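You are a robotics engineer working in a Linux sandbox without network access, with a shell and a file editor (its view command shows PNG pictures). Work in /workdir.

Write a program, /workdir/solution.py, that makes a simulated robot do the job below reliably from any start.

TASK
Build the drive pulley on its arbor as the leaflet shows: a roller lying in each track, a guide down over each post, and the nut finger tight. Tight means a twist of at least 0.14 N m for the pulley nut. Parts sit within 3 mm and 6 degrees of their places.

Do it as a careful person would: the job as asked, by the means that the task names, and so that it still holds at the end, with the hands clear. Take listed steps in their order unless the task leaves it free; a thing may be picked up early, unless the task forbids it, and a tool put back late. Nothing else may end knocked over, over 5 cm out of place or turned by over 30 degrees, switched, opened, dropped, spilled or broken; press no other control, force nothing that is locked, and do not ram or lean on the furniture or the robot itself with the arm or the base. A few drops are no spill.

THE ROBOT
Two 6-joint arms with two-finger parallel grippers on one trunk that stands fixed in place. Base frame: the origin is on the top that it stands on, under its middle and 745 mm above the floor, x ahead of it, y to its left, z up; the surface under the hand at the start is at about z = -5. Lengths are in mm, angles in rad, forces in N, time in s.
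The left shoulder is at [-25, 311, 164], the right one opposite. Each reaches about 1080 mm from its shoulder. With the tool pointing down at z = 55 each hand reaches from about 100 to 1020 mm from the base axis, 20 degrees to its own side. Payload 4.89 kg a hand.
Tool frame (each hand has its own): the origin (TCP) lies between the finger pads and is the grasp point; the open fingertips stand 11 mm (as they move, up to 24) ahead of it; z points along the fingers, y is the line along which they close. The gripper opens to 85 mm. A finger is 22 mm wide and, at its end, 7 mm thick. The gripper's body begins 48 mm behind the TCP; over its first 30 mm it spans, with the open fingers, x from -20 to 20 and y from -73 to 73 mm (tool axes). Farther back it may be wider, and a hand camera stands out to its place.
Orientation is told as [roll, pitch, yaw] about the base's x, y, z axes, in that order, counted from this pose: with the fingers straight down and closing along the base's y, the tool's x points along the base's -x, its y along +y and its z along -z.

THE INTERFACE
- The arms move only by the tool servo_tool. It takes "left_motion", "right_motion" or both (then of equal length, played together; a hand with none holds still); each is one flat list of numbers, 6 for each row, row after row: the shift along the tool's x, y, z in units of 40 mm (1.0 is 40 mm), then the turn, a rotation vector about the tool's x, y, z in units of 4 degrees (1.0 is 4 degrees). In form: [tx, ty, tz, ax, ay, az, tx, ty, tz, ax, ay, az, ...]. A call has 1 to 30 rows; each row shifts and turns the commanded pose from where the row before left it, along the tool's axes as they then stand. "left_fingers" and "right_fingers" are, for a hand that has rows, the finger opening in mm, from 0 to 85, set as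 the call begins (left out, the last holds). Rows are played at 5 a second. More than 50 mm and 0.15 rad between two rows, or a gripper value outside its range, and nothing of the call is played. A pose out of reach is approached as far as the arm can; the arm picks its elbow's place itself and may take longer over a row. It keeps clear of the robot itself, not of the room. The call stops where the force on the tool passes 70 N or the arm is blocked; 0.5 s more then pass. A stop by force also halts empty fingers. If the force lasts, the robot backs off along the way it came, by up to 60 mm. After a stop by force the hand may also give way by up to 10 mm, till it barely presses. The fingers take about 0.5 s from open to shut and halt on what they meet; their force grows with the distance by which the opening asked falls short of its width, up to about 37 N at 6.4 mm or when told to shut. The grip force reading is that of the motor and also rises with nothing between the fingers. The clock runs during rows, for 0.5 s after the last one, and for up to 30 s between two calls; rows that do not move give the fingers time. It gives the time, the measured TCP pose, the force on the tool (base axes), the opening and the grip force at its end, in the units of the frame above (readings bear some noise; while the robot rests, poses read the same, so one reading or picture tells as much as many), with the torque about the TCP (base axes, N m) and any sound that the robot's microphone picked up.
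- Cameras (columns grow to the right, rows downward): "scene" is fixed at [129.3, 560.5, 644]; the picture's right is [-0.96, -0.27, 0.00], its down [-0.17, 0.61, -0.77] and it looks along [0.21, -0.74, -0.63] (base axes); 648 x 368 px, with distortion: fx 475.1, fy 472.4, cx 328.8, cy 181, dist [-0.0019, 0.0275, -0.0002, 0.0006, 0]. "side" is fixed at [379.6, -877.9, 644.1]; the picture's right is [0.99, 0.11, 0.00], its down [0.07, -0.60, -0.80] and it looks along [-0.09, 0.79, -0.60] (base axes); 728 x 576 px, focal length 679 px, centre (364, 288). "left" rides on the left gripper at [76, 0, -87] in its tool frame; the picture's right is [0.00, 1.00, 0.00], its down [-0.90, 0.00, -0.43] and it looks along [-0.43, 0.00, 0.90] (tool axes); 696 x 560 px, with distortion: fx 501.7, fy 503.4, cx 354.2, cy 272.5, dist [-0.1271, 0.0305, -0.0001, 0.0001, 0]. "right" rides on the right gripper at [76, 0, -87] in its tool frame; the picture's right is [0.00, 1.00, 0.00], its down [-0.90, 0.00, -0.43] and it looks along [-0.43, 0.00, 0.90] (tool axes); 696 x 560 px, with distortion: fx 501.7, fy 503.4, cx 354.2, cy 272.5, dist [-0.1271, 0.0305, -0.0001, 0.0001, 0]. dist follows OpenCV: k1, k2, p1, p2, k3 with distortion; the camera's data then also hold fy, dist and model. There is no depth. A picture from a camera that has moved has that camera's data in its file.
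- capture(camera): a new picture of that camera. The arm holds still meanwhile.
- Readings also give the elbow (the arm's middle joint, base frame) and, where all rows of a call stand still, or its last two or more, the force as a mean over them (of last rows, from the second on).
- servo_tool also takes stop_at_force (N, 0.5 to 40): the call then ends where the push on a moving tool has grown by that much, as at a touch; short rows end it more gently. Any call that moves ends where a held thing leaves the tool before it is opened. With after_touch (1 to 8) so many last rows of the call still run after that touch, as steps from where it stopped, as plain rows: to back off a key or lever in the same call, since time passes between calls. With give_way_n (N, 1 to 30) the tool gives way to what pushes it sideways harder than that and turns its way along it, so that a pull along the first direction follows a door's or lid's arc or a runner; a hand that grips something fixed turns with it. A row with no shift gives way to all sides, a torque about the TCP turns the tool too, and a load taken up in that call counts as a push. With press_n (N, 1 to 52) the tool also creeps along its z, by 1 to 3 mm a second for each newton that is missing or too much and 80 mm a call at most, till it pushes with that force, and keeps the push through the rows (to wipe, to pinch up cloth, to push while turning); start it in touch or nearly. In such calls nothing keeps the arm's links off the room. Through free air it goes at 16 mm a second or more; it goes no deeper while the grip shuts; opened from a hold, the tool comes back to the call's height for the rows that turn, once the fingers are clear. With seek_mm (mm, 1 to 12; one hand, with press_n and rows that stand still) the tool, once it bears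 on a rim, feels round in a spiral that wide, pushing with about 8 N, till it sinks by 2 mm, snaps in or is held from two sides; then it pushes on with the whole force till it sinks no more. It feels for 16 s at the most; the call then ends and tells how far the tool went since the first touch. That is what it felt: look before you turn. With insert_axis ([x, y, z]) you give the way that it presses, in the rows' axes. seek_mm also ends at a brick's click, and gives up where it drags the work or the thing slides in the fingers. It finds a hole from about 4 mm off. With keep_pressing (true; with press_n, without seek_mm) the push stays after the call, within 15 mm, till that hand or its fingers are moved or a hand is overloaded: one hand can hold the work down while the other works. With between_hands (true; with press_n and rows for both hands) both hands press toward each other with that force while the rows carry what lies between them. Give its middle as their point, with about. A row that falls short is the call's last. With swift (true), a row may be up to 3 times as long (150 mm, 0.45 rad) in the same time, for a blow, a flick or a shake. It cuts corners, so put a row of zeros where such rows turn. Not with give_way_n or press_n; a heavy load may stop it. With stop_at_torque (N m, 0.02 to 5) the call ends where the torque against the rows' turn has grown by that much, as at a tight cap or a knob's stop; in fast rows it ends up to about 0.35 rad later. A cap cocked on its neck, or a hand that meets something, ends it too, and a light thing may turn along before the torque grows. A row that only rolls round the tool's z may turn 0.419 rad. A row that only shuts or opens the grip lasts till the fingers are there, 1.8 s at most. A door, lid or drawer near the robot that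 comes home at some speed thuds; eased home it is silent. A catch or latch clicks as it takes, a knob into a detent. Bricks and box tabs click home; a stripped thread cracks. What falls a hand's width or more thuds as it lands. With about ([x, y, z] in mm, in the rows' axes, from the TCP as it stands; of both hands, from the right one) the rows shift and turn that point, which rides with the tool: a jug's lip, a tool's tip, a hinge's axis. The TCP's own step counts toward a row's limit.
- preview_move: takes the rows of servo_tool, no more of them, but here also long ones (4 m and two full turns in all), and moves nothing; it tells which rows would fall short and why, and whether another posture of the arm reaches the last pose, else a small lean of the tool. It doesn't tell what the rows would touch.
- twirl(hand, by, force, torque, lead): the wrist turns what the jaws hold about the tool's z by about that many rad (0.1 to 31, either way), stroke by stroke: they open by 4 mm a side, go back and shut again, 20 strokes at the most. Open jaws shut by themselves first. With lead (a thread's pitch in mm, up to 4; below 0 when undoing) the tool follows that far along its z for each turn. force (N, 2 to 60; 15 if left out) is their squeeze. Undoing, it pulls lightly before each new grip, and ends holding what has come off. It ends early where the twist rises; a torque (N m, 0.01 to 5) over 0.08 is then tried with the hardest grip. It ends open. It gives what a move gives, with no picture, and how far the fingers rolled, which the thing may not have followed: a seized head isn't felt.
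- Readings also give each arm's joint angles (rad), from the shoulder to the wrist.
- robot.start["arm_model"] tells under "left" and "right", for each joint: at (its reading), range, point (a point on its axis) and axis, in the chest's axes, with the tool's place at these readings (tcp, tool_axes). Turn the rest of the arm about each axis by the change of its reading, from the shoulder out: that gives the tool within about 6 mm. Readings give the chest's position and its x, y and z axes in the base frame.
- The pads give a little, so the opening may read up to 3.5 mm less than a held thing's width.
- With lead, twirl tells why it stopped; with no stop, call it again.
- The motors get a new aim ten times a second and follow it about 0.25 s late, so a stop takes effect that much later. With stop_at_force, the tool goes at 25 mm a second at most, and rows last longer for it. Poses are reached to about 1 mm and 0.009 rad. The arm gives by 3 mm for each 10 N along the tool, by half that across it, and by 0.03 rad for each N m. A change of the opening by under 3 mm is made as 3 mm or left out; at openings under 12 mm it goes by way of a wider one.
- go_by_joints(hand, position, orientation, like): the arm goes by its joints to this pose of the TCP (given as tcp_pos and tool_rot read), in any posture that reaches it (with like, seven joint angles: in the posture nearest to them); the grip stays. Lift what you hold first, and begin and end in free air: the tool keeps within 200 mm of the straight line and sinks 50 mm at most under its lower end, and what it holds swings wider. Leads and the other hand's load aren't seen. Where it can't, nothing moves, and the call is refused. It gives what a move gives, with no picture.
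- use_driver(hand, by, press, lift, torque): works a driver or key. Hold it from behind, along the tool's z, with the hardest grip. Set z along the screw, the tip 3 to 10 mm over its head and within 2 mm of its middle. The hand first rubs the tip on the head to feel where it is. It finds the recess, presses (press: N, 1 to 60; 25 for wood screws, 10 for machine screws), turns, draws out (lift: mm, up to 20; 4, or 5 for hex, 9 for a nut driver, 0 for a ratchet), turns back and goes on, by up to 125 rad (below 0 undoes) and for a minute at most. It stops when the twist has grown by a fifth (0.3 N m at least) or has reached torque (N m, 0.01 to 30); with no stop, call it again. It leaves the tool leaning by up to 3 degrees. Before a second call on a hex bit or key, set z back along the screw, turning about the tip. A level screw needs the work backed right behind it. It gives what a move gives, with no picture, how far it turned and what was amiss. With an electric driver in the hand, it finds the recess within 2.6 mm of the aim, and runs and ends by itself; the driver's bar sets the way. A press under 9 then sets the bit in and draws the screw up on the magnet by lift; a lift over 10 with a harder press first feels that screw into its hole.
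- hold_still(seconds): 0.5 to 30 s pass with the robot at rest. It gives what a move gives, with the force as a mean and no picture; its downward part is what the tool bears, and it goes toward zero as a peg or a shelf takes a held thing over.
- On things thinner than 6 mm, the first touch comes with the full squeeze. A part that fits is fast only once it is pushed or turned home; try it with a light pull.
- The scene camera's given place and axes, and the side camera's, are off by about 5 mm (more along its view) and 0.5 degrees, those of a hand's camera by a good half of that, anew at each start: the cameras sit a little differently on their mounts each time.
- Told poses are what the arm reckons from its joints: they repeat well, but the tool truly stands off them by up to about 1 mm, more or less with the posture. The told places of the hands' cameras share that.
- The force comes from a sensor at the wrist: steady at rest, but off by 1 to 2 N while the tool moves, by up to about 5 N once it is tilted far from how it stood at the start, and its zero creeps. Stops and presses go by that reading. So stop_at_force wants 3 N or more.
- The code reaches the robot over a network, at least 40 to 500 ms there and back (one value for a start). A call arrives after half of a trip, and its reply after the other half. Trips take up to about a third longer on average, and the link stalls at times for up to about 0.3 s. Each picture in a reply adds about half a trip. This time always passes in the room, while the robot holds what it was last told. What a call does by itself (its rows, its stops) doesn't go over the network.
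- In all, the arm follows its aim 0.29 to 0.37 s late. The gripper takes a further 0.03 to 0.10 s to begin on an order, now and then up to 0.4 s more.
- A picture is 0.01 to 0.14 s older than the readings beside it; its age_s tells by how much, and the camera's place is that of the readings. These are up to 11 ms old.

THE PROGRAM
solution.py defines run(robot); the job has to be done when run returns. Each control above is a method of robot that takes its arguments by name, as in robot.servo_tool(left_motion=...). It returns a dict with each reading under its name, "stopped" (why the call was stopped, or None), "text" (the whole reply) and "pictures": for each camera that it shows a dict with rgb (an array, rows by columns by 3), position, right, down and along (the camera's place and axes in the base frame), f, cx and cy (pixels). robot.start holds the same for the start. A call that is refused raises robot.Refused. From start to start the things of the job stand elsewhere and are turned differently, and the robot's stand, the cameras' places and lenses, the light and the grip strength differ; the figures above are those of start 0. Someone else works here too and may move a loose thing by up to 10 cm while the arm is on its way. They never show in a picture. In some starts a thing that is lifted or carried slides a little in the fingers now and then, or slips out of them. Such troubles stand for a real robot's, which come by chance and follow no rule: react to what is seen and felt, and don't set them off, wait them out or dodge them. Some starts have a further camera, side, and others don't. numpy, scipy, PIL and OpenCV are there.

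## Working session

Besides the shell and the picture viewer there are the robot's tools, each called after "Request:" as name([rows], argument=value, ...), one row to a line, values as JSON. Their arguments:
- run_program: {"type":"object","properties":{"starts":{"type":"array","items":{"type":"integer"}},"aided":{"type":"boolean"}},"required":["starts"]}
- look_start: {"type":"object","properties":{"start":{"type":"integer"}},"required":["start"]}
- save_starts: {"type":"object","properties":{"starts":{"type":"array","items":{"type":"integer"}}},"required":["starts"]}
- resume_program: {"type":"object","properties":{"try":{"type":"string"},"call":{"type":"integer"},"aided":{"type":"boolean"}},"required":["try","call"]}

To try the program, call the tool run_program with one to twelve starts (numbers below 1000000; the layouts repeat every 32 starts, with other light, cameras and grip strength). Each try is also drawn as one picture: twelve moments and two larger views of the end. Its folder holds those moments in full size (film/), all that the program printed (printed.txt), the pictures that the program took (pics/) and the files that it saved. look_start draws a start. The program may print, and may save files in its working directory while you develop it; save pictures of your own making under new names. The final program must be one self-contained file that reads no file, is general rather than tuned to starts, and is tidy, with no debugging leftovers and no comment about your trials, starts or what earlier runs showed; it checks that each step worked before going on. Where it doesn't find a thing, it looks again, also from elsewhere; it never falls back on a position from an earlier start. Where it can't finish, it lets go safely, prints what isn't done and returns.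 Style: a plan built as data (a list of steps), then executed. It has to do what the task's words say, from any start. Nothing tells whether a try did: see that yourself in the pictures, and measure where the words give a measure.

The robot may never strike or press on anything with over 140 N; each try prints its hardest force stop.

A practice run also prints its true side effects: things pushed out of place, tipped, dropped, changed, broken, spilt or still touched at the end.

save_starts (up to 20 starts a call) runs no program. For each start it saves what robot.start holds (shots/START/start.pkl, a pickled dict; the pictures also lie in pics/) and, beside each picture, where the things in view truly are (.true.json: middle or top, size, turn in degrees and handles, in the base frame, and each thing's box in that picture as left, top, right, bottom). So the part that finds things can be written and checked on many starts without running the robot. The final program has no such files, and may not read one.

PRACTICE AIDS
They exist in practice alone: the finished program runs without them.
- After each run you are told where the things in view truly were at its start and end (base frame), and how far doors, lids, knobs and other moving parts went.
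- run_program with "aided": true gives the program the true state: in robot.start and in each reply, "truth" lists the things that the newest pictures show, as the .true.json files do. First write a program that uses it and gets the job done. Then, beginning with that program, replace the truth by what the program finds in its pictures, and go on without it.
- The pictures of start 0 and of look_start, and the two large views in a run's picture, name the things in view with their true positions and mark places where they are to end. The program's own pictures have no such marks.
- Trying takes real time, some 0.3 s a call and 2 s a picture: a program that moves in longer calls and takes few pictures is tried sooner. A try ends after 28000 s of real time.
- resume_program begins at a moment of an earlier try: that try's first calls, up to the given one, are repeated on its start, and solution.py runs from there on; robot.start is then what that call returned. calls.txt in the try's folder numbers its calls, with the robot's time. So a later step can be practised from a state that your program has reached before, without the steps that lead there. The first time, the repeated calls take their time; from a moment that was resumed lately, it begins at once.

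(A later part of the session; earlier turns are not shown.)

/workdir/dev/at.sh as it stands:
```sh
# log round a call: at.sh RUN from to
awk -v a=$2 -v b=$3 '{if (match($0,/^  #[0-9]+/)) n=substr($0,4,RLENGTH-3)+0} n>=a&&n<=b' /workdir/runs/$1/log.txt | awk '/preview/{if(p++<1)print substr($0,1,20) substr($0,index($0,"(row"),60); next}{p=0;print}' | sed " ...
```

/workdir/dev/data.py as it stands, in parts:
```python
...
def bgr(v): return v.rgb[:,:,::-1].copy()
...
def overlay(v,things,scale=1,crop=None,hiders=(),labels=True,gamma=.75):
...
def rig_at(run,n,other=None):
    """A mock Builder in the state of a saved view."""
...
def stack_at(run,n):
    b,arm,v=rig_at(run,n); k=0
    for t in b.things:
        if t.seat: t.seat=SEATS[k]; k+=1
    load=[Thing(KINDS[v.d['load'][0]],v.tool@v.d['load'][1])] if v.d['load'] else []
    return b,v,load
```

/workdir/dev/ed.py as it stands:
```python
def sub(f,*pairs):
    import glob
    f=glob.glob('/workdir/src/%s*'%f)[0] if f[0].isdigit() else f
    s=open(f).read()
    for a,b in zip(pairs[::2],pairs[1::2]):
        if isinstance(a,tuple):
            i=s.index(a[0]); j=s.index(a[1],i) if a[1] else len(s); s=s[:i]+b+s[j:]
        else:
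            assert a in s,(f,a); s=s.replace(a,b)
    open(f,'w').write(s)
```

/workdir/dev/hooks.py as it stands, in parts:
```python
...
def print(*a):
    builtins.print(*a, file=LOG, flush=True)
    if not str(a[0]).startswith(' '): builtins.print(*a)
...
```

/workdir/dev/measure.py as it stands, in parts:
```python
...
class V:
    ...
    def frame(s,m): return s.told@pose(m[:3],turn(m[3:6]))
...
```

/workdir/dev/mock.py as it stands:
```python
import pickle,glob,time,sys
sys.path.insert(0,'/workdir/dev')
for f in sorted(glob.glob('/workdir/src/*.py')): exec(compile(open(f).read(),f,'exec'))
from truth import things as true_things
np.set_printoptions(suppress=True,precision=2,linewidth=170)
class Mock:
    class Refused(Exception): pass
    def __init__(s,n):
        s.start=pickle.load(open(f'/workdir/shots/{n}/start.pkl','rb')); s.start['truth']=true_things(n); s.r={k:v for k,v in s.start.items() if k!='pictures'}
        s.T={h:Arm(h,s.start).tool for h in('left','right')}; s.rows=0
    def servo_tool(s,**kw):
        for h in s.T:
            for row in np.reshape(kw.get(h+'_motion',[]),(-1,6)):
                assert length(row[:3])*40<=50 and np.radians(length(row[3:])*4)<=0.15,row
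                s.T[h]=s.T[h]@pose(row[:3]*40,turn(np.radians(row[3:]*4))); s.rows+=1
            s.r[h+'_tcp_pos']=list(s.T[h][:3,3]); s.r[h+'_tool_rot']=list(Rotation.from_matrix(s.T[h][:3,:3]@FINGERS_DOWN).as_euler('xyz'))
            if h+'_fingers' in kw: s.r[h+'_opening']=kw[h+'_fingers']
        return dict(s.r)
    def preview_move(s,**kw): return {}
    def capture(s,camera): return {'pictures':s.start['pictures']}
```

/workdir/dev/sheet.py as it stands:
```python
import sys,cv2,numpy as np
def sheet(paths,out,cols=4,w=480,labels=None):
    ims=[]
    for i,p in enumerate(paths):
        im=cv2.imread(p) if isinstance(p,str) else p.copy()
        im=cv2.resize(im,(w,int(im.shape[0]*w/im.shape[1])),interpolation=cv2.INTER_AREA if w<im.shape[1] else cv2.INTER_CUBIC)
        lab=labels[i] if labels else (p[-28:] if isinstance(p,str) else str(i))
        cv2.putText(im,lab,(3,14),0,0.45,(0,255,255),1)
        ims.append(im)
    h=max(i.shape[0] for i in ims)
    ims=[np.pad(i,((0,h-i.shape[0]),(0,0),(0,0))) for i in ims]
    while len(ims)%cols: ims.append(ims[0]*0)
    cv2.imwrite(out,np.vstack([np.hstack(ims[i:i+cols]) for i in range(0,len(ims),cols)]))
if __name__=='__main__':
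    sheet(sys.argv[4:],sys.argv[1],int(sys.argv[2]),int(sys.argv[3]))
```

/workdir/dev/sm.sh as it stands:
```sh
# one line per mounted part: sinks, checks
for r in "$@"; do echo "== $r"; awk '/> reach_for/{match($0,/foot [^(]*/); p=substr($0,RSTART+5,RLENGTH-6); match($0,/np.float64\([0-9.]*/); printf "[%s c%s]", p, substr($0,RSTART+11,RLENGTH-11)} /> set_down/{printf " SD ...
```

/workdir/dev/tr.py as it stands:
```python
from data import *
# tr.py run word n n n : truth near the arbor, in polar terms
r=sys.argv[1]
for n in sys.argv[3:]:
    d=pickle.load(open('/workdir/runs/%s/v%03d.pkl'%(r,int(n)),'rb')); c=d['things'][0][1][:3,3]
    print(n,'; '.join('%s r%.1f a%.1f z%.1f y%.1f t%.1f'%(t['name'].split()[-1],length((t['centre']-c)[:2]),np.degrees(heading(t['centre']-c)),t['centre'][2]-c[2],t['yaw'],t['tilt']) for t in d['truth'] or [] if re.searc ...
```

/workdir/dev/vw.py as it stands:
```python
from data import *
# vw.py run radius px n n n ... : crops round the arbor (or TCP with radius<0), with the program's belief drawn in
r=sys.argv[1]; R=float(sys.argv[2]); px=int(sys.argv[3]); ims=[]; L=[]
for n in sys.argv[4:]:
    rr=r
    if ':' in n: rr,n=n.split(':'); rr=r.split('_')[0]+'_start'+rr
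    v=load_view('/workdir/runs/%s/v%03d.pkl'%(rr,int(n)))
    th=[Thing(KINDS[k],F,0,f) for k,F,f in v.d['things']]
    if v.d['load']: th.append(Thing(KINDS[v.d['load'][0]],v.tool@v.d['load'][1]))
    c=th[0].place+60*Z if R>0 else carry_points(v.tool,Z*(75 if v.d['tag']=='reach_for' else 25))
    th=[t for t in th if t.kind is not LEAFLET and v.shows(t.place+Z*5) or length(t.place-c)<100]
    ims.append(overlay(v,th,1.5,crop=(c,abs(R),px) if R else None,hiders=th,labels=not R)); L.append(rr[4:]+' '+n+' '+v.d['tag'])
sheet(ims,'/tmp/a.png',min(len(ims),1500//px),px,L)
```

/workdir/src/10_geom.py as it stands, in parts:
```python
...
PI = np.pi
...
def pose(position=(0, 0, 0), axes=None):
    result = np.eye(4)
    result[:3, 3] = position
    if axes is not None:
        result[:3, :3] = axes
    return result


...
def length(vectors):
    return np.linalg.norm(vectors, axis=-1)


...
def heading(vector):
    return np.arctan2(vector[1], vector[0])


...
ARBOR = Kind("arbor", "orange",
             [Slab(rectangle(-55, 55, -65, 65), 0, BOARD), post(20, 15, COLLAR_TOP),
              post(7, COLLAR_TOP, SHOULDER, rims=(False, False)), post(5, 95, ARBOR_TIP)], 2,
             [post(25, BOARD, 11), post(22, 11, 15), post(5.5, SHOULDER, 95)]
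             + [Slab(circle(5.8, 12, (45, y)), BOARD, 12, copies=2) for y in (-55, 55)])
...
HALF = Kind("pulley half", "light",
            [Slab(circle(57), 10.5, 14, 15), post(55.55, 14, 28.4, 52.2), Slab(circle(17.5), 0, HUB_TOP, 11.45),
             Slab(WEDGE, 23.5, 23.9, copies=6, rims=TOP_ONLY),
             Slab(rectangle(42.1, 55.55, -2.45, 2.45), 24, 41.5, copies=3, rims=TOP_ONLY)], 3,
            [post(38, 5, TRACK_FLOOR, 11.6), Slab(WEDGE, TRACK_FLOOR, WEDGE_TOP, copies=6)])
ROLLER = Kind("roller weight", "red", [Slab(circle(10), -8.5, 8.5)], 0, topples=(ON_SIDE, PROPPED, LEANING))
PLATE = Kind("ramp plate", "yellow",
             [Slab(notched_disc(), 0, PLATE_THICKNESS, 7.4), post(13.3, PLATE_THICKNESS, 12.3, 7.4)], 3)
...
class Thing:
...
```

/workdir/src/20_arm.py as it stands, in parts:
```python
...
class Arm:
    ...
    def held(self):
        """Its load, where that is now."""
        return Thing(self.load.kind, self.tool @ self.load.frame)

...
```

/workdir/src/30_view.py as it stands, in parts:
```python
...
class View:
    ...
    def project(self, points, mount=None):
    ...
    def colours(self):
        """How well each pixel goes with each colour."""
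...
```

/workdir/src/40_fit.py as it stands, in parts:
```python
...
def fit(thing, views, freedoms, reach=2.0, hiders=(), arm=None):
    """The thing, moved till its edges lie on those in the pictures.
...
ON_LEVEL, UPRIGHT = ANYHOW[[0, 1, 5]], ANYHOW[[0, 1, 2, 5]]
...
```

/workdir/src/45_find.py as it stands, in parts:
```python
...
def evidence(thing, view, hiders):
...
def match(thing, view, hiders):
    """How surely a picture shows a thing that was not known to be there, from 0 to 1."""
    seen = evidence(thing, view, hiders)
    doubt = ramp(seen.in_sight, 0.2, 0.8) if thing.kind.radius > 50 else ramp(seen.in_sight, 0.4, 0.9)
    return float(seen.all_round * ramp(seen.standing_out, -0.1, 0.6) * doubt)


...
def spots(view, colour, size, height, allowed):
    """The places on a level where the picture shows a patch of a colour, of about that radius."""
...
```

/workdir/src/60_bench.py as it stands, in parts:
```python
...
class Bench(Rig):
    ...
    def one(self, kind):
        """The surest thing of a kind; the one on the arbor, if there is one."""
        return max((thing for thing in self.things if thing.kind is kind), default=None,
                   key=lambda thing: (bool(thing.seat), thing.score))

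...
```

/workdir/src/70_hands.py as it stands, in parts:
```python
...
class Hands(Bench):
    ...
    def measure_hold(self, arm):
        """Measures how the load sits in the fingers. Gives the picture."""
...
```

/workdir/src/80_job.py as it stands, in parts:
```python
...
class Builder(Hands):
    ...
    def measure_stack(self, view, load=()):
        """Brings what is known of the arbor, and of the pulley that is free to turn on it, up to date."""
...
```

```bash
cd /workdir/dev; sh sm.sh 030_start46 030_start40; sh at.sh 030_start46 422 560 150 | grep -v '^  #' | grep -v "measure_\|view" | head -70
```

```text
== 030_start46
[0.3 0.84 c0.2] SD [8.2 0.80 c0.5] SD [18.5 0.85 c0.2] 1.86 +0.91 spacer;[-0.8 0.72 c16.7] SD [-1.4 0.70 c0.1] ! NO-0.01[1.6 0.79 c14.4] SD [-1.0 0.78 c0.1] -1.81 +0.86 bush;[0.2 0.76 c0.1] ! NO0.00[0.2 0.79 c0.5] 30.34 P +0.77 half;[0.7 0.91 c0.3] ! NO0.14[0.9 0.90 c0.6] 5.21 +0.86 weight; NO-0.01[0.2 0.90 c0.2] 5.71 +0.82 weight; NO-0.11[-0.3 0.90 c0.3] ! NO0.02[0.2 0.91 c0.1] 5.7 +0.81 weight; NO0.13[-0.1 0.90 c0.2] ! NO0.04[1.7 0.90 c0.3] 5.3 +0.81 weight; NO0.08 ! NO-0.08 !;
== 030_start40
[8.2 0.86 c1.3] SD [18.8 0.84 c0.2] ! NO0.31[18.9 0.83 c0.1] 1.66 +0.91 spacer;[17.2 0.52 c11.0] SD [-0.5 0.85 c0.1] -0.95 +0.79 bush;[0.8 0.74 c0.1] 30.47 P +0.73 half;[1.5 0.90 c0.1] 5.65 +0.79 weight;[0.4 0.90 c0.2] 5.71 +0.82 weight;[0.4 0.90 c0.4] 5.61 +0.80 weight;[-0.4 0.89 c2.3] 4.69 +0.78 weight;[0.3 0.87 c3.4] ! NO0.11[0.3 0.90 c1.1] 5.28 +0.80 weight; NO-0.04[10.8 0.80 c0.2] 5.32 +0.83 weight;[1.1 0.88 c0.1] ! NO0.15[1.1 0.84 c0.7] 3.39 +0.81 plate;[3.3 0.91 c23.0] SD [1.5 0.77 c17.7] SD [1.5 0.87 c0.4] x15.96 x15.86 x7.36 x7.16 x7.36 x7.16 x7.36 x7.06 x7.66 ! SD [1.4 0.88 c0.1] x15. x15.4 x15.3 x15.2 x15.3 x15.3 x6.5 x6.3 x6.6 ! SD [1.1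 0.72 c2.9] x15.26 x15.36 x14.96 x15.16 x15.16 x15.06 x15.26 x15.16 x15.16 ! SD [2.0 0.87 c1.4] x16.2 x16.5 x15.9 x16.1 x16. x16.3 x7.4 x7.1 x7.4 ! SD [1.3 0.88 c4.1] x6.82 x6.82 x6.82 x6.72 x6.82 x6.72 x6.92 x6.42 x7.02 ! SD [1.2 0.75 c6.9] x6.45 x6.65 x6.65 x6.65 x6.45 x6.45 -1.45 +0.71 guide;[0.6 0.78 c13.6] SD [1.1 0.78 c0.1] ! NO0.21[1.0 0.77 c4.2] -1.34 +0.84 guide; NO-0.01[0.5 0.64 c14.0] SD [1.5 0.86 c0.1] ! NO0.11[0.3 0.69 c1.1] ! NO0.14[-0.7 0.26 Non c][1.0 0.75 c30.6] SD [0.7 0.66 c17.4] ! NO0.24[0.8 0.61 c21.9] SD [0.7 0.73 c3.1] x14.8 x14.9 x14.8 x14.8 x14.8 x14.9 x14.9 x14.7 x14.7 ! SD  NO0.07[0.7 0.79 c9.8] x14.72 x14.82 x14.72 x14.52 x14.62 x14.82 x14.52 x14.72 x14.62 ! SD  NO0.07[0.5 0.84 c10.9] SD [0.5 0.87 c4.2] -1.7 +0.84 guide;[18.5 0.94 c0.3] 0.55 +0.87 washer;[1.6 0.76 c0.2] 11.92 T T T T T +0.64 nut; +0.92 +0.83 +0.80 +0.89 +0.70;
! #422 v96 place: TEST DROP roller weight at r 25
 > sits roller weight False m 0.02 c -0.06 off [-1.74  1.7   0.  ]
 > study guide[496   5   1]0.80 roller[ 359 -103    0]0.79 guide[205 139   0]0.65
 > study washer[ 424 -185    8]0.83 guide[496   5   1]0.73
 > study roller[338 170   0]0.87 roller[ 359 -102    0]0.84
 > study plate[415 154  -7]0.91 guide[288 203   1]0.83 nut[360 275  -1]0.83
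 > study washer[ 423 -180    8]0.93 guide[496   6   0]0.73
 > study washer[ 422 -181    8]0.94 roller[458 -58   2]0.88 guide[496   5   1]0.82 roller[ 359 -102    0]0.68
 > locate roller weight [457.81 -57.83   2.  ] up [-1.   -0.   -0.01] 0.87
 > locate roller weight [457.74 -57.7    1.92] up [-1. -0. -0.] 0.91
 > reach_for roller weight [457.77 -57.7    1.87] moved [-0.04 -0.07  0.18] [-0.   0.   0.3] foot 0.2 m 0.91 ('right', (0.1), 31, True)
 > take
 > fetch
 > sink True off goal [ 0.2  -0.16  5.7 ]
 > place
 > sits roller weight True m 0.81 c 0.94 off [0.31 0.66 0.  ]
 > mount roller weight ==============================
 > sits roller weight False m 0.13 c 0.00 off [-0.05  1.47  0.  ]
 > study guide[496   5   0]0.80 roller[ 359 -102    0]0.78 guide[205 139   0]0.71
 > study guide[496   5   1]0.73
 > study roller[338 170   0]0.89 roller[ 359 -102    0]0.84
 > study plate[415 154  -8]0.91 guide[288 203   1]0.81 nut[360 275  -1]0.81
 > study washer[ 423 -180    8]0.93 guide[496   6   0]0.72
 > study roller[ 557 -300    2]0.86
 > locate roller weight [ 556.66 -300.69    1.22] up [-1.   -0.   -0.04] 0.82
 > locate roller weight [ 556.71 -300.72    1.23] up [-1.   -0.   -0.04] 0.90
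 > reach_for roller weight [ 556.73 -300.42    1.53] moved [ 0.07 -0.04  0.01] [ 0.  -0.  -0.7] foot -0.1 m 0.90 ('right', (0.2), 31, True)
 > take
 > fetch
! #498 v116 place:  10 : the held thing left the tool; the commanded pose is now th
 > sits roller weight False m 0.04 c -0.07 off [-1.97 -0.47  0.  ]
 > study roller[339 171   0]0.84 guide[205 140   0]0.74 roller[ 360 -102    0]0.76
 > study roller[338 170   0]0.87 roller[ 359 -102    0]0.84
 > study guide[496   5   1]0.72
 > study plate[415 154  -8]0.90 guide[288 203   1]0.82 guide[206 138   1]0.74 nut[360 275  -1]0.79
 > study roller[ 466 -128    1]0.84
 > study washer[ 421 -179    8]0.97 roller[ 465 -128    2]0.87 guide[495   6   0]0.69 roller[ 360 -102    4]0.41
 > locate roller weight [ 465.06 -128.08    3.88] up [-1.   -0.    0.02] 0.69
 > locate roller weight [ 465.04 -128.19    3.61] up [-1.   -0.    0.02] 0.90
 > reach_for roller weight [ 465.02 -128.33    3.39] moved [-0.07 -0.08  1.77] [ 0.1 -0.  -0. ] foot 1.7 m 0.90 ('right', (0.3), 31, True)
 > take
 > fetch
 > sink True off goal [ 0.31 -0.09  5.3 ]
 > place
 > sits roller weight True m 0.81 c 0.93 off [-0.15  0.65  0.  ]
 > mount roller weight ==============================
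 > sits roller weight False m 0.08 c -0.04 off [-0.43 -1.48  0.  ]
 > study guide[496   5   1]0.79 roller[ 359 -102    0]0.79
 > study guide[496   5   1]0.72
 > study roller[338 170   0]0.87 roller[ 359 -102    0]0.84
 > study plate[415 155  -8]0.91 guide[288 204   1]0.82 nut[360 275  -1]0.82 guide[206 139   0]0.42
 > study washer[ 423 -180    8]0.93 guide[496   6   0]0.72
 > study washer[ 421 -181    8]0.94 guide[495   5   0]0.86 roller[ 359 -102    0]0.63
```

```bash
cd /workdir/dev; sh at.sh 030_start46 558 600 150 | grep -v '^  #[0-9]* [lr]' | grep -v "measure_" | head -30; ./py tr.py 030_start46 'roller|half' 125 126 127; python vw.py 030_start46 70 370 97 117 126 127
```

```text
  view 134 right fetch
 > study washer[ 421 -181    8]0.94 guide[495   5   0]0.86 roller[ 359 -102    0]0.63
  view 135 right fetch
 > study
  view 136 right fetch
 > study roller[ 360 -102    0]0.79 guide[496   5   1]0.71
  view 137 right fetch
 > study guide[497   4   0]0.64
  view 138 right fetch
 > study roller[338 170   0]0.46
  view 139 right fetch
 > study plate[415 155  -8]0.93 guide[288 204   1]0.82 nut[360 275  -1]0.82 guide[206 139   1]0.74
  view 140 right fetch
 > study roller[346 -96  10]0.57
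  view 141 right fetch
 > study washer[ 424 -180    8]0.92
  view 142 right fetch
 > study roller[ 359 -101   -1]0.91
  view 143 right fetch
 > study washer[ 422 -181    8]0.93 guide[495   5   0]0.85 roller[338 170   0]0.49 bush[361  35  60]0.34
  view 144 right fetch
 > study washer[ 420 -178    8]0.97
  view 145 right fetch
 > study
  view 146 right fetch
 > study guide[205 139   0]0.80 roller[338 169   5]0.66
  view 147 right fetch
 > study
125 half r0.7 a29.2 z55.3 y67.0 t0.0; weight r27.5 a-174.5 z56.3 y-83.0 t0.0; weight r28.5 a125.0 z56.3 y-142.0 t0.0; weight r27.7 a-112.0 z56.3 y-24.0 t2.0
126 half r0.7 a29.2 z55.3 y67.0 t0.0; weight r27.5 a-174.5 z56.3 y-83.0 t0.0; weight r28.7 a-52.1 z122.3 y38.0 t88.0; weight r28.5 a125.0 z56.3 y-142.0 t0.0; weight r27.7 a-112.0 z56.3 y-24.0 t2.0
127 half r0.8 a21.6 z55.3 y68.0 t0.0; weight r27.4 a-174.4 z56.3 y-82.0 t0.0; weight r28.7 a-49.1 z56.3 y39.0 t92.0; weight r27.6 a126.0 z56.3 y-142.0 t0.0; weight r27.7 a-111.7 z56.3 y-24.0 t1.0
```

View /tmp/a.png

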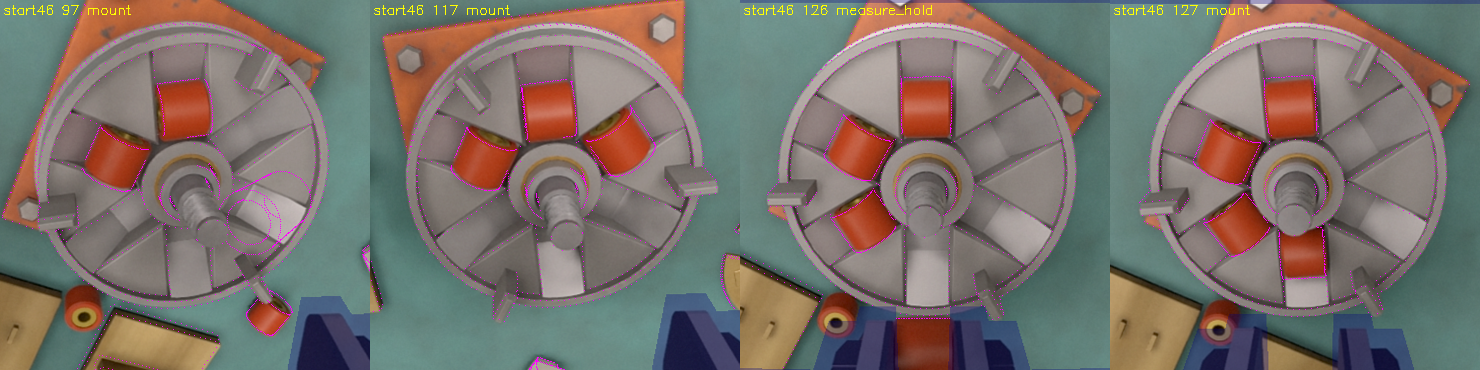

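```bash
cd /workdir/dev; cat > t.py <<'E'
from data import *
ims=[]
for n,p in ((132,(339,171,1)),(133,(359,-101,1))):
    b,arm,v=rig_at('030_start46',n); t=fit(Thing(ROLLER,pose(p)),[v],UPRIGHT,3)
    print(n,t.place,evidence(t,v,[]),match(t,v,[]),spots(v,'red',9,b.table+13,v.open))
    c=np.rint(v.project(t.place)).astype(int); cr=lambda a:cv2.resize(a[c[1]-50:c[1]+50,c[0]-50:c[0]+50],(300,300))
    ims+=[cr(bgr(v)),cr(cv2.cvtColor(np.uint8(255*v.colours['red']),cv2.COLOR_GRAY2BGR))]
sheet(ims,'/tmp/a.png',4,300,['']*8)
E
./py t.py
```

```text
132 [338.87 169.66  -7.03] Evidence(edges=np.float32(0.97519875), all_round=np.float64(0.9734396934509277), standing_out=np.float32(0.36443794), in_sight=1.0) 0.6458604790593085 [[322.84  -9.65   4.67]
 [385.58  32.41   4.67]
 [367.05  45.71   4.67]]
133 [ 358.61 -101.42   -6.96] Evidence(edges=np.float32(0.9587799), all_round=np.float64(0.9525111578404903), standing_out=np.float32(0.37434098), in_sight=1.0) 0.6454500860352592 [[320.03  51.76   4.67]
 [365.53  -5.33   4.67]
 [328.14 -11.22   4.67]
 [305.28  19.22   4.67]
 [393.5  -35.65   4.67]
 [356.25 -57.54   4.67]
 [324.87 -57.4    4.67]]
```

View /tmp/a.png

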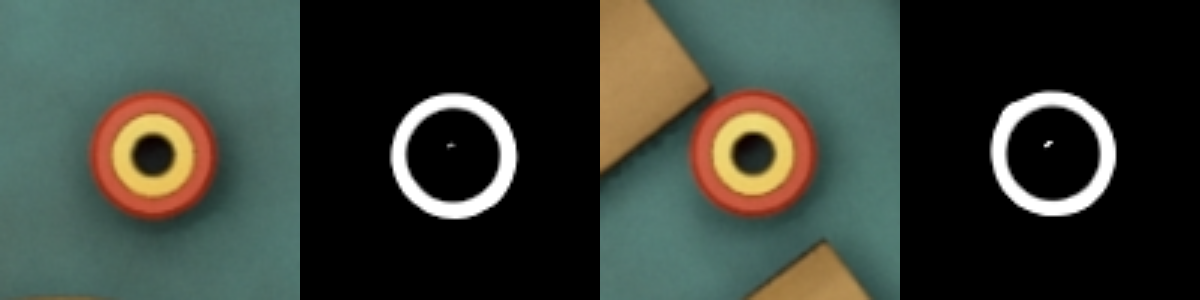

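```bash
cd /workdir/dev; python - <<'E'
from ed import sub
sub('45', '''    patches = cv2.resize(np.float32(view.colours[colour] * allowed), None, None, 1 / shrink, 1 / shrink, cv2.INTER_AREA)
''', '''    patches = np.float32(view.colours[colour] * allowed)
    gaps = ndimage.label(patches < 0.5)[0]
    patches[(np.bincount(gaps.flat) < PI * radius ** 2)[gaps] & (gaps > 0)] = 0.6    # a bore counts as part of its ring
    patches = cv2.resize(patches, None, None, 1 / shrink, 1 / shrink, cv2.INTER_AREA)
''')
E
./py t.py | grep -c . ; sh at.sh 030_start40 480 519 150 | grep -v '^  #[0-9]* [lr][a-z]* 2 ' | grep -v "sink" | head -24; ./py tr.py 030_start40 'guide|half|plate' 112 116 120 124 128 132 205 214; python vw.py 030_start40 75 370 112 116 120 124 128 132 205 214
```

```text
12
  #481 right 16  [231.8, 126.5, 65.5] F [0.1, -1.5, 1.5] o 16.0  
  view 109 right measure_hold
 > measure_hold [-0.18 -0.14 -0.24] [ 0.3  0.  -0.2]
  #484 right 11 {'saf': 4.0} [231.6, 126.7, 16.8] F [0.3, -1.2, 2.3] o 16.0  10 : TOUCH 
  #485 right 3 {'right': 28.0} [231.6, 126.7, 16.8] F [0.3, -1.0, 1.7] o 28.4  
  #486 right 6  [231.9, 165.8, 46.9] F [0.2, -1.5, 1.0] o 28.4  
 > set_down
  #488 right 7 {'right': 85.0} [232.8, 142.0, 139.0] F [0.1, -0.7, 0.8] o 85.2  
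  view 110 right fetch
 > study guide[232 110   0]0.87 guide[72 70  0]0.73 nut[163 231  -3]0.79
  #491 right 16 {'right': 34.0} [231.3, 110.2, 75.8] F [-0.1, 0.6, 0.2] o 34.0  
  view 111 right reach_for
 > locate nylon guide [231.52 110.34   0.9 ] up [-0.03  0.    1.  ] 0.87
 > reach_for nylon guide [231.83 110.32   0.51] moved [-0.11 -0.09  0.47] [-1.   0.5  0.1] foot 1.5 m 0.87 ('right', (0.4), 34, True)
  #494 right 3 {'right': 34.0} [232.0, 110.5, 56.4] F [0.0, 0.0, -0.1] o 34.0  
  #495 right 10 {'saf': 5.0} [232.1, 110.5, 26.0] F [0.4, 0.2, 0.0] o 34.0  
  #496 right 3 {'right': 13.0} [232.0, 110.4, 26.1] F [-0.1, 0.3, 0.0] o 20.0  
  #497 right 3  [232.1, 110.3, 56.3] F [0.0, 0.0, -0.6] o 20.0  
 > take
 > fetch
  #499 right 10  [270.9, -30.7, 137.9] F [-0.3, 0.1, 0.1] o 20.0  
  view 112 right measure_hold
 > measure_hold [ 0.65 -0.13  0.  ] [-0.   0.   0.7]
 > measure_stack arbor [-0.19  0.22  0.  ] 0.0 pulley half [-0.24  0.25  0.  ] 0.1 ramp plate [-0.12  0.21  0.  ] 0.3
112 half r0.7 a46.4 z55.5 y139.0 t0.0; plate r0.7 a132.5 z74.5 y142.0 t0.0; guide r42.0 a50.8 z120.5 y52.0 t0.0
116 half r0.8 a24.5 z55.5 y142.0 t0.0; plate r0.4 a133.6 z74.5 y146.0 t0.0; guide r41.3 a51.5 z121.5 y52.0 t0.0
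120 half r0.8 a30.6 z55.5 y146.0 t0.0; plate r0.5 a126.3 z74.5 y150.0 t0.0; guide r41.8 a55.4 z120.5 y55.0 t0.0
124 half r0.6 a43.2 z55.5 y144.0 t0.0; plate r0.7 a140.2 z74.5 y149.0 t0.0; guide r43.2 a60.2 z120.5 y61.0 t0.0
128 half r0.8 a28.5 z55.5 y149.0 t0.0; plate r0.5 a128.0 z74.5 y152.0 t0.0; guide r42.4 a59.2 z121.5 y58.0 t0.0
132 half r0.9 a33.6 z55.5 y152.0 t0.0; plate r0.6 a120.1 z74.5 y155.0 t0.0; guide r41.9 a63.5 z121.5 y61.0 t0.0
205 half r0.6 a-9.6 z55.5 y154.0 t0.0; plate r0.6 a-9.6 z74.5 y153.0 t0.0; guide r42.7 a62.6 z71.5 y63.0 t0.0; guide r41.4 a-177.1 z71.5 y-177.0 t0.0; guide r40.7 a-54.5 z121.5 y-56.0 t0.0
214 half r0.4 a-11.2 z55.5 y157.0 t0.0; plate r0.6 a-172.7 z74.5 y155.0 t0.0; guide r42.2 a67.2 z71.5 y66.0 t0.0; guide r41.8 a-174.4 z71.5 y-173.0 t0.0; guide r41.1 a-53.6 z122.5 y-53.0 t0.0
```

View /tmp/a.png

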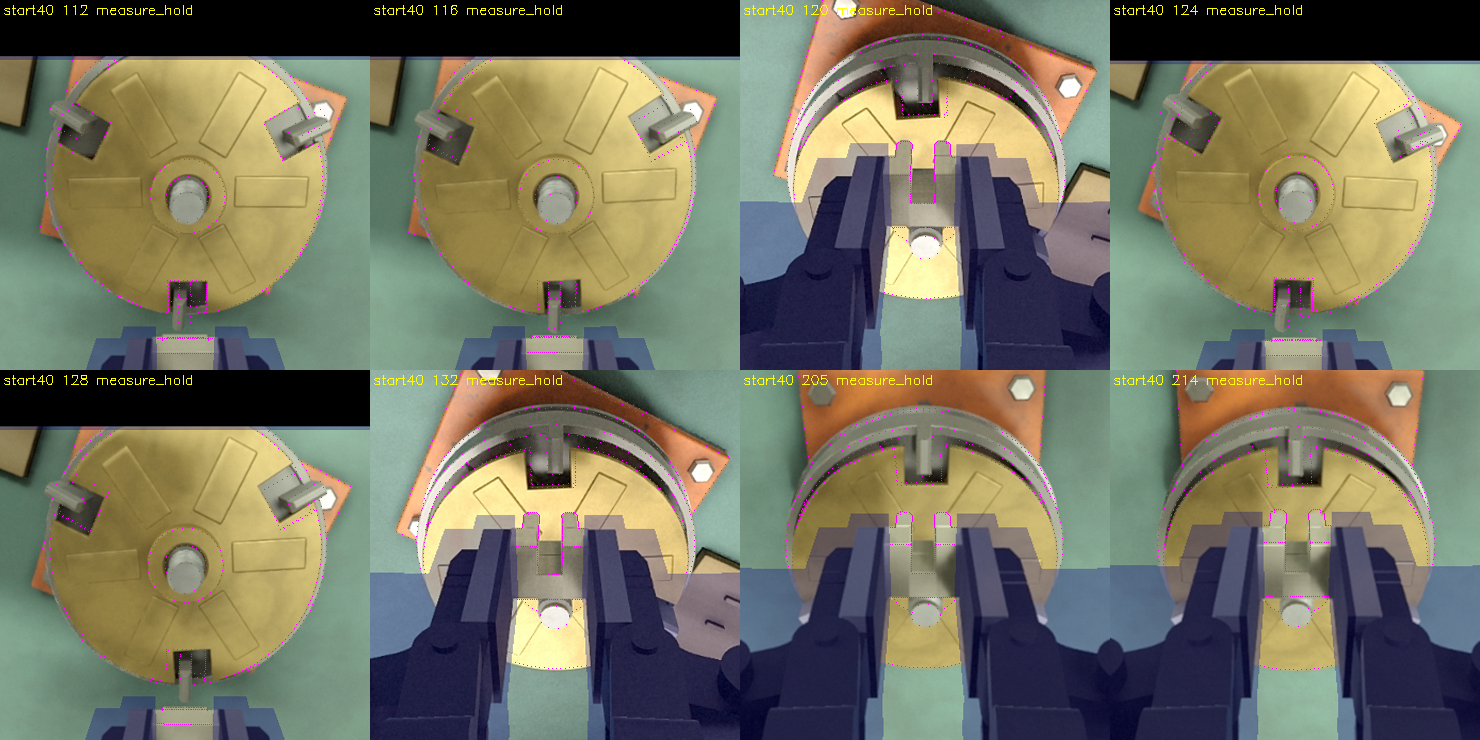

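```bash
cd /workdir/dev; grep -A4 -E "view (116|120|124|205|214) " ../runs/030_start40/log.txt | sed "s/servo_tool //; s/ cpu [0-9.]*//; s/stopped in row.*//" | cut -c1-150; sh at.sh 030_start40 1043 1063 120 | grep -v sink; sh at.sh 030_start40 418 440 170 | grep -v study | tail -22
```

```text
  view 116 right measure_hold eye [224. -91. 232.]
 > measure_hold [-0.48  0.02 -0.  ] [0.  0.  0.3]
 > measure_stack arbor [ 0.   -0.09  0.  ] 0.0 pulley half [0.47 0.88 0.  ] 3.7 ramp plate [-0.03 -0.67  0.  ] 3.5
  #541 right 1  [268.3, -27.9, 135.4] F [-0.2, 0.0, 0.1] o 20.0 t 1110.0  
  #542 right 24 {'stop_at_force': 7} [268.6, -28.0, 101.6] F [-0.2, -0.2, 1.0] o 20.0 t 1113.7 
--
  view 120 left measure_hold eye [314.  34. 230.]
 > measure_hold [ 0.35 -0.03  0.  ] [ 0.  -0.  -0.4]
 > measure_stack arbor [ 0.23 -0.03  0.  ] 0.0 pulley half [0.41 0.4  0.  ] 5.0 ramp plate [-0.17 -0.38  0.  ] 3.9
  #584 left 1  [265.2, -26.1, 134.6] F [-0.3, 0.2, 0.3] o 20.0 t 1195.6  
  #585 left 24 {'stop_at_force': 7} [265.2, -26.7, 101.6] F [-0.6, -0.2, 1.6] o 20.0 t 1199.2 
--
  view 124 right measure_hold eye [230. -93. 231.]
 > measure_hold [0.04 0.11 0.  ] [-0.   0.   0.3]
 > measure_stack arbor [-0.23  0.06  0.  ] 0.0 pulley half [-0.74 -0.44  0.  ] -2.1 ramp plate [0.04 0.44 0.  ] -1.1
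  #627 right 1  [267.1, -27.4, 135.4] F [0.3, 0.5, -0.4] o 20.0 t 1278.7  
  #628 right 24 {'stop_at_force': 7} [267.6, -26.5, 102.7] F [0.7, 0.0, 0.9] o 20.0 t 1282.1 
--
  view 205 right measure_hold eye [ 310. -160.  232.]
 > measure_hold [ 0.13  0.05 -0.  ] [0.  0.  0.7]
 > measure_stack arbor [ 0.24 -0.06  0.  ] 0.0 pulley half [ 0.81 -0.69  0.  ] -5.3 ramp plate [0.22 0.15 0.  ] -4.1
  #1045 right 1  [265.5, -98.9, 136.0] F [0.1, 0.1, 0.2] o 20.0 t 2107.3  
  #1046 right 24 {'stop_at_force': 7} [265.6, -98.9, 102.0] F [-0.5, -0.1, 1.8] o 20.0 t 2110.9 
--
  view 214 right measure_hold eye [ 314. -156.  233.]
 > measure_hold [-0.71 -0.08 -0.  ] [0.  0.  0.4]
 > measure_stack arbor [-0.12 -0.03  0.  ] 0.0 pulley half [ 0.36 -0.23  0.  ] -5.4 ramp plate [-0.25 -0.4   0.  ] -4.8
  #1100 right 1  [266.9, -98.4, 135.7] F [0.2, 0.0, 0.2] o 20.0 t 2206.6  
  #1101 right 24 {'stop_at_force': 7} [267.4, -99.0, 101.5] F [-0.3, -0.4, 1.6] o 20.0 t 2210.3 
  #1043 right 2  [267.5, -96.0, 138.4] F [0.2, -0.4, 0.2] o 20.0  
  view 205 right measure_hold
 > measure_hold [ 0.13  0.05 -0.  ] [0.  0.  0.7]
 > measure_stack arbor [ 0.24 -0.06  0.  ] 0.0 pulley half [ 0.81 -0.69  0.  ] -5.3 ramp plate [0.22 0.15 0.  ] -4.1
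  #1045 right 1  [265.5, -98.9, 136.0] F [0.1, 0.1, 0.2] o 20.0  
  #1046 right 24 {'saf': 7} [265.6, -98.9, 102.0] F [-0.5, -0.1, 1.8] o 20.0  14 : TOUCH 
  #1047 right 2  [263.3, -100.1, 106.0] F [0.0, 0.0, -0.2] o 20.0  
  #1048 right 17 {'saf': 7} [264.5, -100.6, 102.1] F [0.3, -0.2, 2.0] o 20.0  7 : TOUCH 
  #1049 right 2  [265.2, -98.0, 105.9] F [-0.2, -0.1, 0.1] o 20.0  
  #1050 right 17 {'saf': 7} [266.2, -98.0, 102.0] F [-0.1, -0.1, 1.5] o 20.0  7 : TOUCH 
  #1051 right 2  [263.5, -98.7, 105.8] F [0.5, -0.3, 0.1] o 20.0  
  #1052 right 17 {'saf': 7} [264.2, -98.8, 102.0] F [-0.1, 0.0, 2.1] o 20.0  7 : TOUCH 
  #1053 right 2  [265.3, -100.0, 105.8] F [0.1, 0.1, -0.3] o 20.0  
  #1054 right 17 {'saf': 7} [265.8, -100.2, 102.0] F [-0.1, 0.8, 1.9] o 20.0  7 : TOUCH 
  #1055 right 2  [263.6, -99.9, 105.1] F [-0.1, 0.0, -0.2] o 20.0  
  #1056 right 16 {'saf': 7} [264.0, -99.9, 102.1] F [0.3, 0.1, 1.8] o 20.0  6 : TOUCH 
  #1057 right 2  [265.6, -98.1, 105.4] F [-0.2, -0.6, 0.2] o 20.0  
  #1058 right 16 {'saf': 7} [266.5, -98.1, 102.1] F [-0.3, -0.1, 2.0] o 20.0  6 : TOUCH 
  #1059 right 2  [263.4, -97.5, 106.0] F [0.4, -0.6, 0.0] o 20.0  
  #1060 right 17 {'saf': 7} [263.8, -97.6, 101.9] F [-0.1, -0.3, 2.0] o 20.0  7 : TOUCH 
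  #1061 right 2  [266.0, -100.7, 105.8] F [-0.5, -0.3, 0.2] o 20.0  
  #1062 right 17 {'saf': 7} [266.0, -101.6, 101.9] F [0.0, -0.3, 2.1] o 20.0  7 : TOUCH 
  #1063 right 5  [265.9, -101.1, 139.3] F [-0.1, -0.3, 0.1] o 20.0  
! #1063 v205 place: the nylon guide would not go down
  #420 right 16 {'right': 85.0} [229.3, -163.1, 95.4] F [-0.2, 0.6, -0.5] o 85.2  
  view 96 right fetch
  #423 right 8 {'right': 85.0} [328.3, -126.5, 94.3] F [-0.5, 0.5, -0.9] o 85.2  
  view 97 right fetch
  #426 right 13 {'right': 85.0} [213.9, -62.4, 349.7] F [0.0, -0.5, -0.1] o 85.2  
  view 98 right fetch
  #429 right 10 {'right': 85.0} [270.2, 59.7, 133.1] F [-0.1, -0.3, 0.0] o 85.2  
  view 99 right fetch
  #432 right 19 {'right': 85.0} [270.3, 56.6, 85.9] F [0.0, -0.1, 0.7] o 85.2  
  view 100 right reach_for
 > locate ramp plate [271.14  48.49  -1.13] up [-0.14 -0.    0.99] 0.87
  #435 right 4 {'right': 40.6} [275.5, 58.4, 75.7] F [-0.2, -0.3, 0.8] o 40.8  
  view 101 right reach_for
 > locate ramp plate [271.14  48.53  -1.06] up [-0.15  0.    0.99] 0.84
 > reach_for ramp plate [271.14  48.53  -1.06] moved [0.98 0.14 6.75] [-7.7  3.2  1.3] foot 1.1 m 0.84 ('right', (0.7), 40.6, True)
  #438 right 3 {'right': 40.6} [273.8, 56.9, 56.0] F [-0.3, 0.0, 0.4] o 40.8  
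  #439 right 10 {'saf': 5.0} [273.3, 52.9, 26.1] F [-0.1, -0.2, 0.5] o 40.8  
  #440 right 3 {'right': 19.6} [273.3, 52.8, 26.1] F [-0.2, -0.6, 1.5] o 26.8  
```

```bash
cd /workdir/dev; cat > t.py <<'E'
from data import *
import data,mock
yaw=lambda t:round(np.degrees(heading(t.frame[:3,0]))-30,1)%120
ims=[]
for n in (112,116,120,124,205,214):
    b,v,load=stack_at('030_start40',n); H,P=b.one(HALF),b.one(PLATE)
    o=[n,[t['yaw']%120 for t in v.d['truth'] if t['name'] in(HALF.name,PLATE.name)],(yaw(H),yaw(P))]
    rf=b.refit
    def refit(*a):
        if a[3]==3: o.append(('spin',yaw(H),yaw(P)))
        rf(*a)
        if a[4]: o.append((yaw(H),yaw(P),(H.place-b.one(ARBOR).place)[:2].round(1)))
    b.refit=refit; b.measure_stack(v,load); print(str(o).replace('np.float64',''))
    if n in(112,120,205): ims.append(overlay(v,[H,P],crop=(P.place,70,490),hiders=b.stack+load,labels=False))
sheet(ims,'/tmp/a.png',3,490,['']*8)
E
./py t.py
```

```text
[112, [19.0, 22.0], ((21.7), (22.2)), ('spin', (21.7), (22.2)), ((21.8), (22.4), array([ 0.1, -0.2])), ((21.8), (22.4), array([ 0.1, -0.2]))]
[116, [22.0, 26.0], ((21.8), (22.4)), ('spin', (25.3), (25.9)), ((25.3), (25.9), array([0.5, 0.5])), ((25.6), (25.9), array([0.6, 0.8]))]
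[120, [26.0, 30.0], ((25.6), (25.9)), ('spin', (30.1), (30.5)), ((30.5), (30.0), array([0.7, 1.2])), ((30.6), (29.9), array([0.8, 1.2]))]
[124, [24.0, 29.0], ((30.6), (29.9)), ('spin', (29.4), (28.7)), ((28.8), (28.7), array([0.3, 0.6])), ((28.4), (28.8), array([0.2, 0.7]))]
[205, [34.0, 33.0], ((33.6), (36.6)), ('spin', (29.0), (32.0)), ((28.5), (32.5), array([0.6, 0.3])), ((28.3), (32.5), array([0.6, 0.3]))]
[214, [37.0, 35.0], ((36.7), (39.7)), ('spin', (30.9), (34.0)), ((31.3), (34.9), array([0.2, 0.3])), ((31.3), (34.9), array([0.2, 0.3]))]
```

View /tmp/a.png

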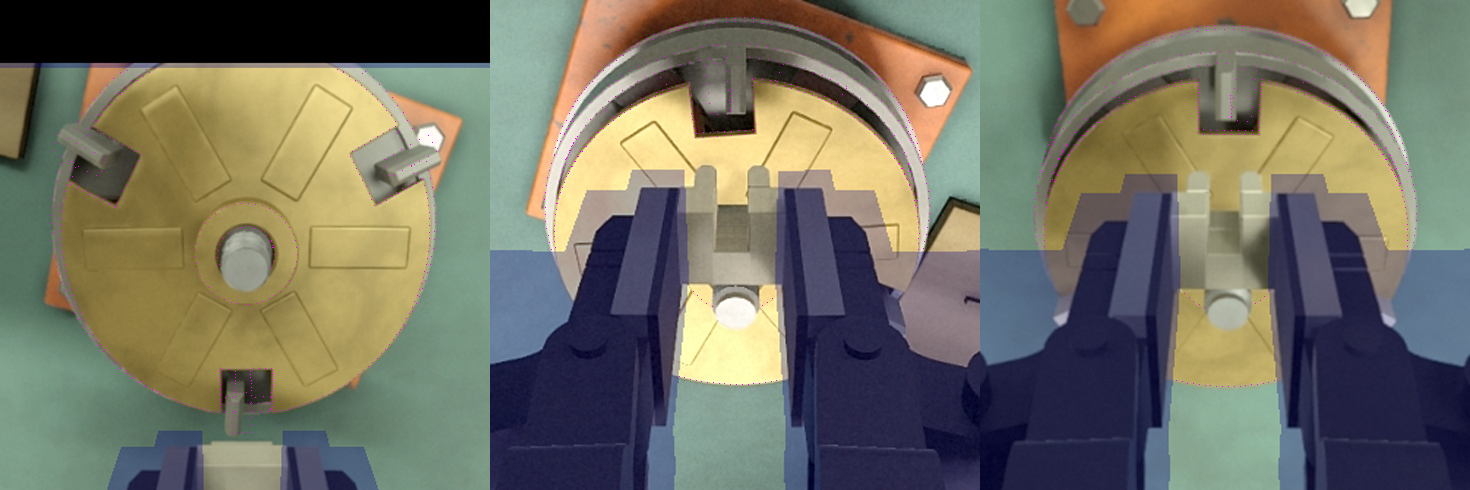

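```bash
cd /workdir/dev; cat > yb.py <<'E'
from data import *
# yaw benchmark list
L=[]
for r in sorted(os.listdir('/workdir/runs')):
    if int(r[:3])<24: continue
    first=1
    for f in sorted(glob.glob(f'/workdir/runs/{r}/v*.pkl')):
        d=pickle.load(open(f,'rb'))
        if d['tag'] not in('mount','measure_hold','clear_away') or not d['truth']: continue
        st=[k for k,F,s in d['things'] if s]; T={t['name']:t for t in d['truth']}
        if HALF.name in st and HALF.name in T and length(np.array(T[HALF.name]['centre'])[:2]-d['tool'][:2,3])<(70 if d['load'] else 200):
            L.append((r,int(f[-7:-4]),len(st),d['load'] and d['load'][0],T[HALF.name]['yaw'],T.get(PLATE.name,{}).get('yaw')))
            if PLATE.name in st and first and PLATE.name in T: first=0; print(r[1:3]+r[9:],int((L[-1][5]-L[-1][4]+60)%120-60),end='; ')
pickle.dump(L,open('/tmp/yb.pkl','wb')); print(len(L))
E
PYTHONPATH=. python yb.py;  sh at.sh 030_start40 441 456 190 | grep -v study | tail -22; ./py tr.py 030_start40 'half|plate' 102 103
```

```text
 > fetch
  #443 right 10  [244.4, -62.9, 132.0] F [0.1, 0.4, -1.9] o 26.8  
  view 102 right measure_hold
 > measure_hold [ 0.32 -0.    0.  ] [ 0.  -0.  -0.9]
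 > measure_stack arbor [-0.24 -0.46  0.  ] 0.0 pulley half [-0.01 -0.51  0.  ] 0.1
  #445 right 1  [244.5, -62.5, 128.8] F [0.3, 0.3, -1.7] o 26.8  
  #446 right 30 {'saf': 5.0} [244.2, -62.6, 89.1] F [0.0, -0.2, -1.4] o 26.8  
  #447 right 5 {'saf': 5.0} [244.1, -62.7, 89.3] F [-0.1, -0.3, -1.4] o 26.8  3 : TOUCH 
 > sink True off goal [-0.62  0.07  3.39]
  #448 right 3 {'right': 36.8} [244.1, -62.6, 89.0] F [-0.2, -0.1, 0.4] o 37.2  
  #449 right 6  [244.4, -63.3, 135.5] F [-0.3, -0.4, -0.6] o 37.2  
 > place
  view 103 right mount
 > measure_stack arbor [-0.06  0.    0.  ] 0.0 pulley half [-0.08  0.03  0.  ] 3.0 ramp plate [-0.1   0.48  0.  ] 3.5
 > sits ramp plate True m 0.81 c 0.92 off [-0. -0.  0.]
 > mount ramp plate ==============================
  #452 right 9 {'right': 85.0} [220.2, -277.0, 138.8] F [-0.2, -0.2, 0.7] o 85.2  
  view 104 right fetch
  #455 right 5 {'right': 30.0} [220.2, -282.0, 64.2] F [-0.1, -0.1, 0.1] o 30.4  
  view 105 right reach_for
 > locate nylon guide [ 203.53 -303.73    3.31] up [0.04 1.   0.01] 0.91
 > reach_for nylon guide [ 203.33 -303.53    3.83] moved [-0.46  0.13  2.75] [-0.   1.5 -0.3] foot 3.3 m 0.91 ('right', (23.0), 30, array([-0., -1.,  0.]))
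102 half r0.2 a20.5 z55.5 y139.0 t0.0; plate r0.2 a20.5 z117.5 y143.0 t0.0
103 half r0.7 a50.2 z55.5 y139.0 t0.0; plate r0.8 a135.8 z74.5 y142.0 t0.0Traceback (most recent call last):
  File "/workdir/dev/yb.py", line 1, in <module>
    from data import *
  File "/workdir/dev/data.py", line 1, in <module>
    from mock import *
  File "/workdir/dev/mock.py", line 3, in <module>
    for f in sorted(glob.glob('/workdir/src/*.py')): exec(compile(open(f).read(),f,'exec'))
                                                     ~~~~^^^^^^^^^^^^^^^^^^^^^^^^^^^^^^^^^^
  File "/workdir/src/10_geom.py", line 5, in <module>
    import cv2
ModuleNotFoundError: No module named 'cv2'
```

```bash
cd /workdir/dev; PYTHONPATH=.:$PYTHONPATH python yb.py; cat > t.py <<'E'
from data import *
L=pickle.load(open('/tmp/yb.pkl','rb')); ims=[]
e=lambda F,y:round(float((np.degrees(heading(F[:3,0]))-30-y+60)%120-60),1)
for r,n,k,load,hy,py in L:
    if load!=PLATE.name or py is None: continue
    b,v,ld=stack_at(r,n); arm=v.arm; arm.load=Thing(PLATE,v.d['load'][1]); b.snap=lambda a:v; b.check_hold=lambda a:0
    e0=e(arm.held.frame,py); b.measure_hold(arm); h0=e(b.one(HALF).frame,hy); b.measure_stack(v,[arm.held])
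    print(r[1:3]+r[9:],e0,e(arm.held.frame,py),'h',h0,e(b.one(HALF).frame,hy),end=' | ')
    if r=='030_start40' or r=='030_start34': ims.append(overlay(v,[arm.held],1,labels=False))
sheet(ims,'/tmp/a.png',2,696,['']*8)
E
PYTHONPATH=.:$PYTHONPATH python t.py
```

```text
240 -1; 243 -1; 245 0; 246 0; 2511 1; 2514 0; 2520 0; 2523 0; 2524 0; 2525 -1; 2528 0; 2530 -1; 254 0; 257 0; 2610 0; 2613 0; 2616 1; 2621 0; 269 0; 2715 -2; 2716 1; 2717 0; 2718 0; 2719 0; 2722 0; 2726 0; 2727 1; 2729 1; 2731 0; 2915 0; 2918 0; 2939 0; 2941 0; 2943 1; 2944 1; 2952 0; 2957 0; 2960 0; 2965 0; 298 0; 3023 -1; 3034 0; 3035 0; 3036 0; 3038 -1; 3039 0; 3040 3; 3045 -1; 1494
240 0.7 0.9 h -0.3 -0.3 | 243 0.4 0.7 h -0.6 -0.3 | 245 -0.3 -0.3 h -0.4 -0.5 | 246 -0.1 0.1 h -0.4 -0.4 | 2511 0.6 0.5 h 0.6 -0.0 | 2514 -0.5 -0.4 h -0.3 -0.3 | 2520 0.3 -0.1 h -0.5 -0.6 | 2523 0.3 0.5 h 0.4 -0.3 | 2524 -0.1 -0.2 h -0.0 -0.9 | 2525 0.6 1.0 h -0.1 -0.0 | 2528 -0.3 -0.6 h -0.2 -0.2 | 2530 0.4 0.4 h -0.5 -0.5 | 254 0.2 -0.0 h -0.6 -0.5 | 257 -0.5 -0.4 h 0.7 0.6 | 2610 -0.5 -0.8 h -0.5 -0.7 | 2613 0.3 0.4 h 0.1 0.1 | 2616 -0.2 0.1 h -0.1 0.7 | 2621 -0.1 0.3 h 0.1 0.3 | 269 -0.4 -0.2 h -0.4 0.5 | 2715 -0.4 -0.2 h 0.5 0.6 | 2716 0.1 -0.2 h 0.1 1.1 | 2717 -0.2 -0.2 h -0.3 -0.2 | 2718 0.3 0.2 h 0.3 0.6 | 2719 -0.1 -0.5 h -0.5 -1.3 | 2722 0.7 0.9 h 0.5 0.4 | 2726 -0.2 -0.3 h -0.1 0.1 | 2727 0.3 -0.2 h 0.2 0.4 | 2729 1.0 1.1 h 0.9 -3.0 | 2731 -0.0 0.1 h 0.0 -0.0 | 2915 -0.1 0.1 h 0.1 0.0 | 2918 -0.1 -0.2 h -0.2 -0.0 | 2939 -0.4 -0.3 h -0.3 -0.2 | 2941 0.2 0.1 h 0.2 0.4 | 2943 0.1 0.2 h -0.0 0.9 | 2944 0.1 0.3 h 0.1 0.9 | 2952 0.6 0.6 h -0.4 -0.4 | 2957 -0.1 -0.2 h -0.1 -0.3 | 2960 0.4 0.1 h -0.5 -0.1 | 2965 -0.1 -0.1 h -0.1 -0.0 | 298 -0.2 -0.2 h -0.3 -0.2 | 3023 -0.2 0.1 h -0.1 -0.7 | 3034 0.1 0.2 h 0.1 0.2 | 3035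 -0.0 0.2 h 0.4 0.4 | 3036 0.1 0.4 h 0.4 0.5 | 3038 0.1 0.6 h 0.0 -0.1 | 3039 -0.3 -0.6 h -0.4 -0.2 | 3040 -4.4 -3.5 h -0.4 -0.3 | 3045 -0.5 -0.4 h -0.4 -1.1 | 
```

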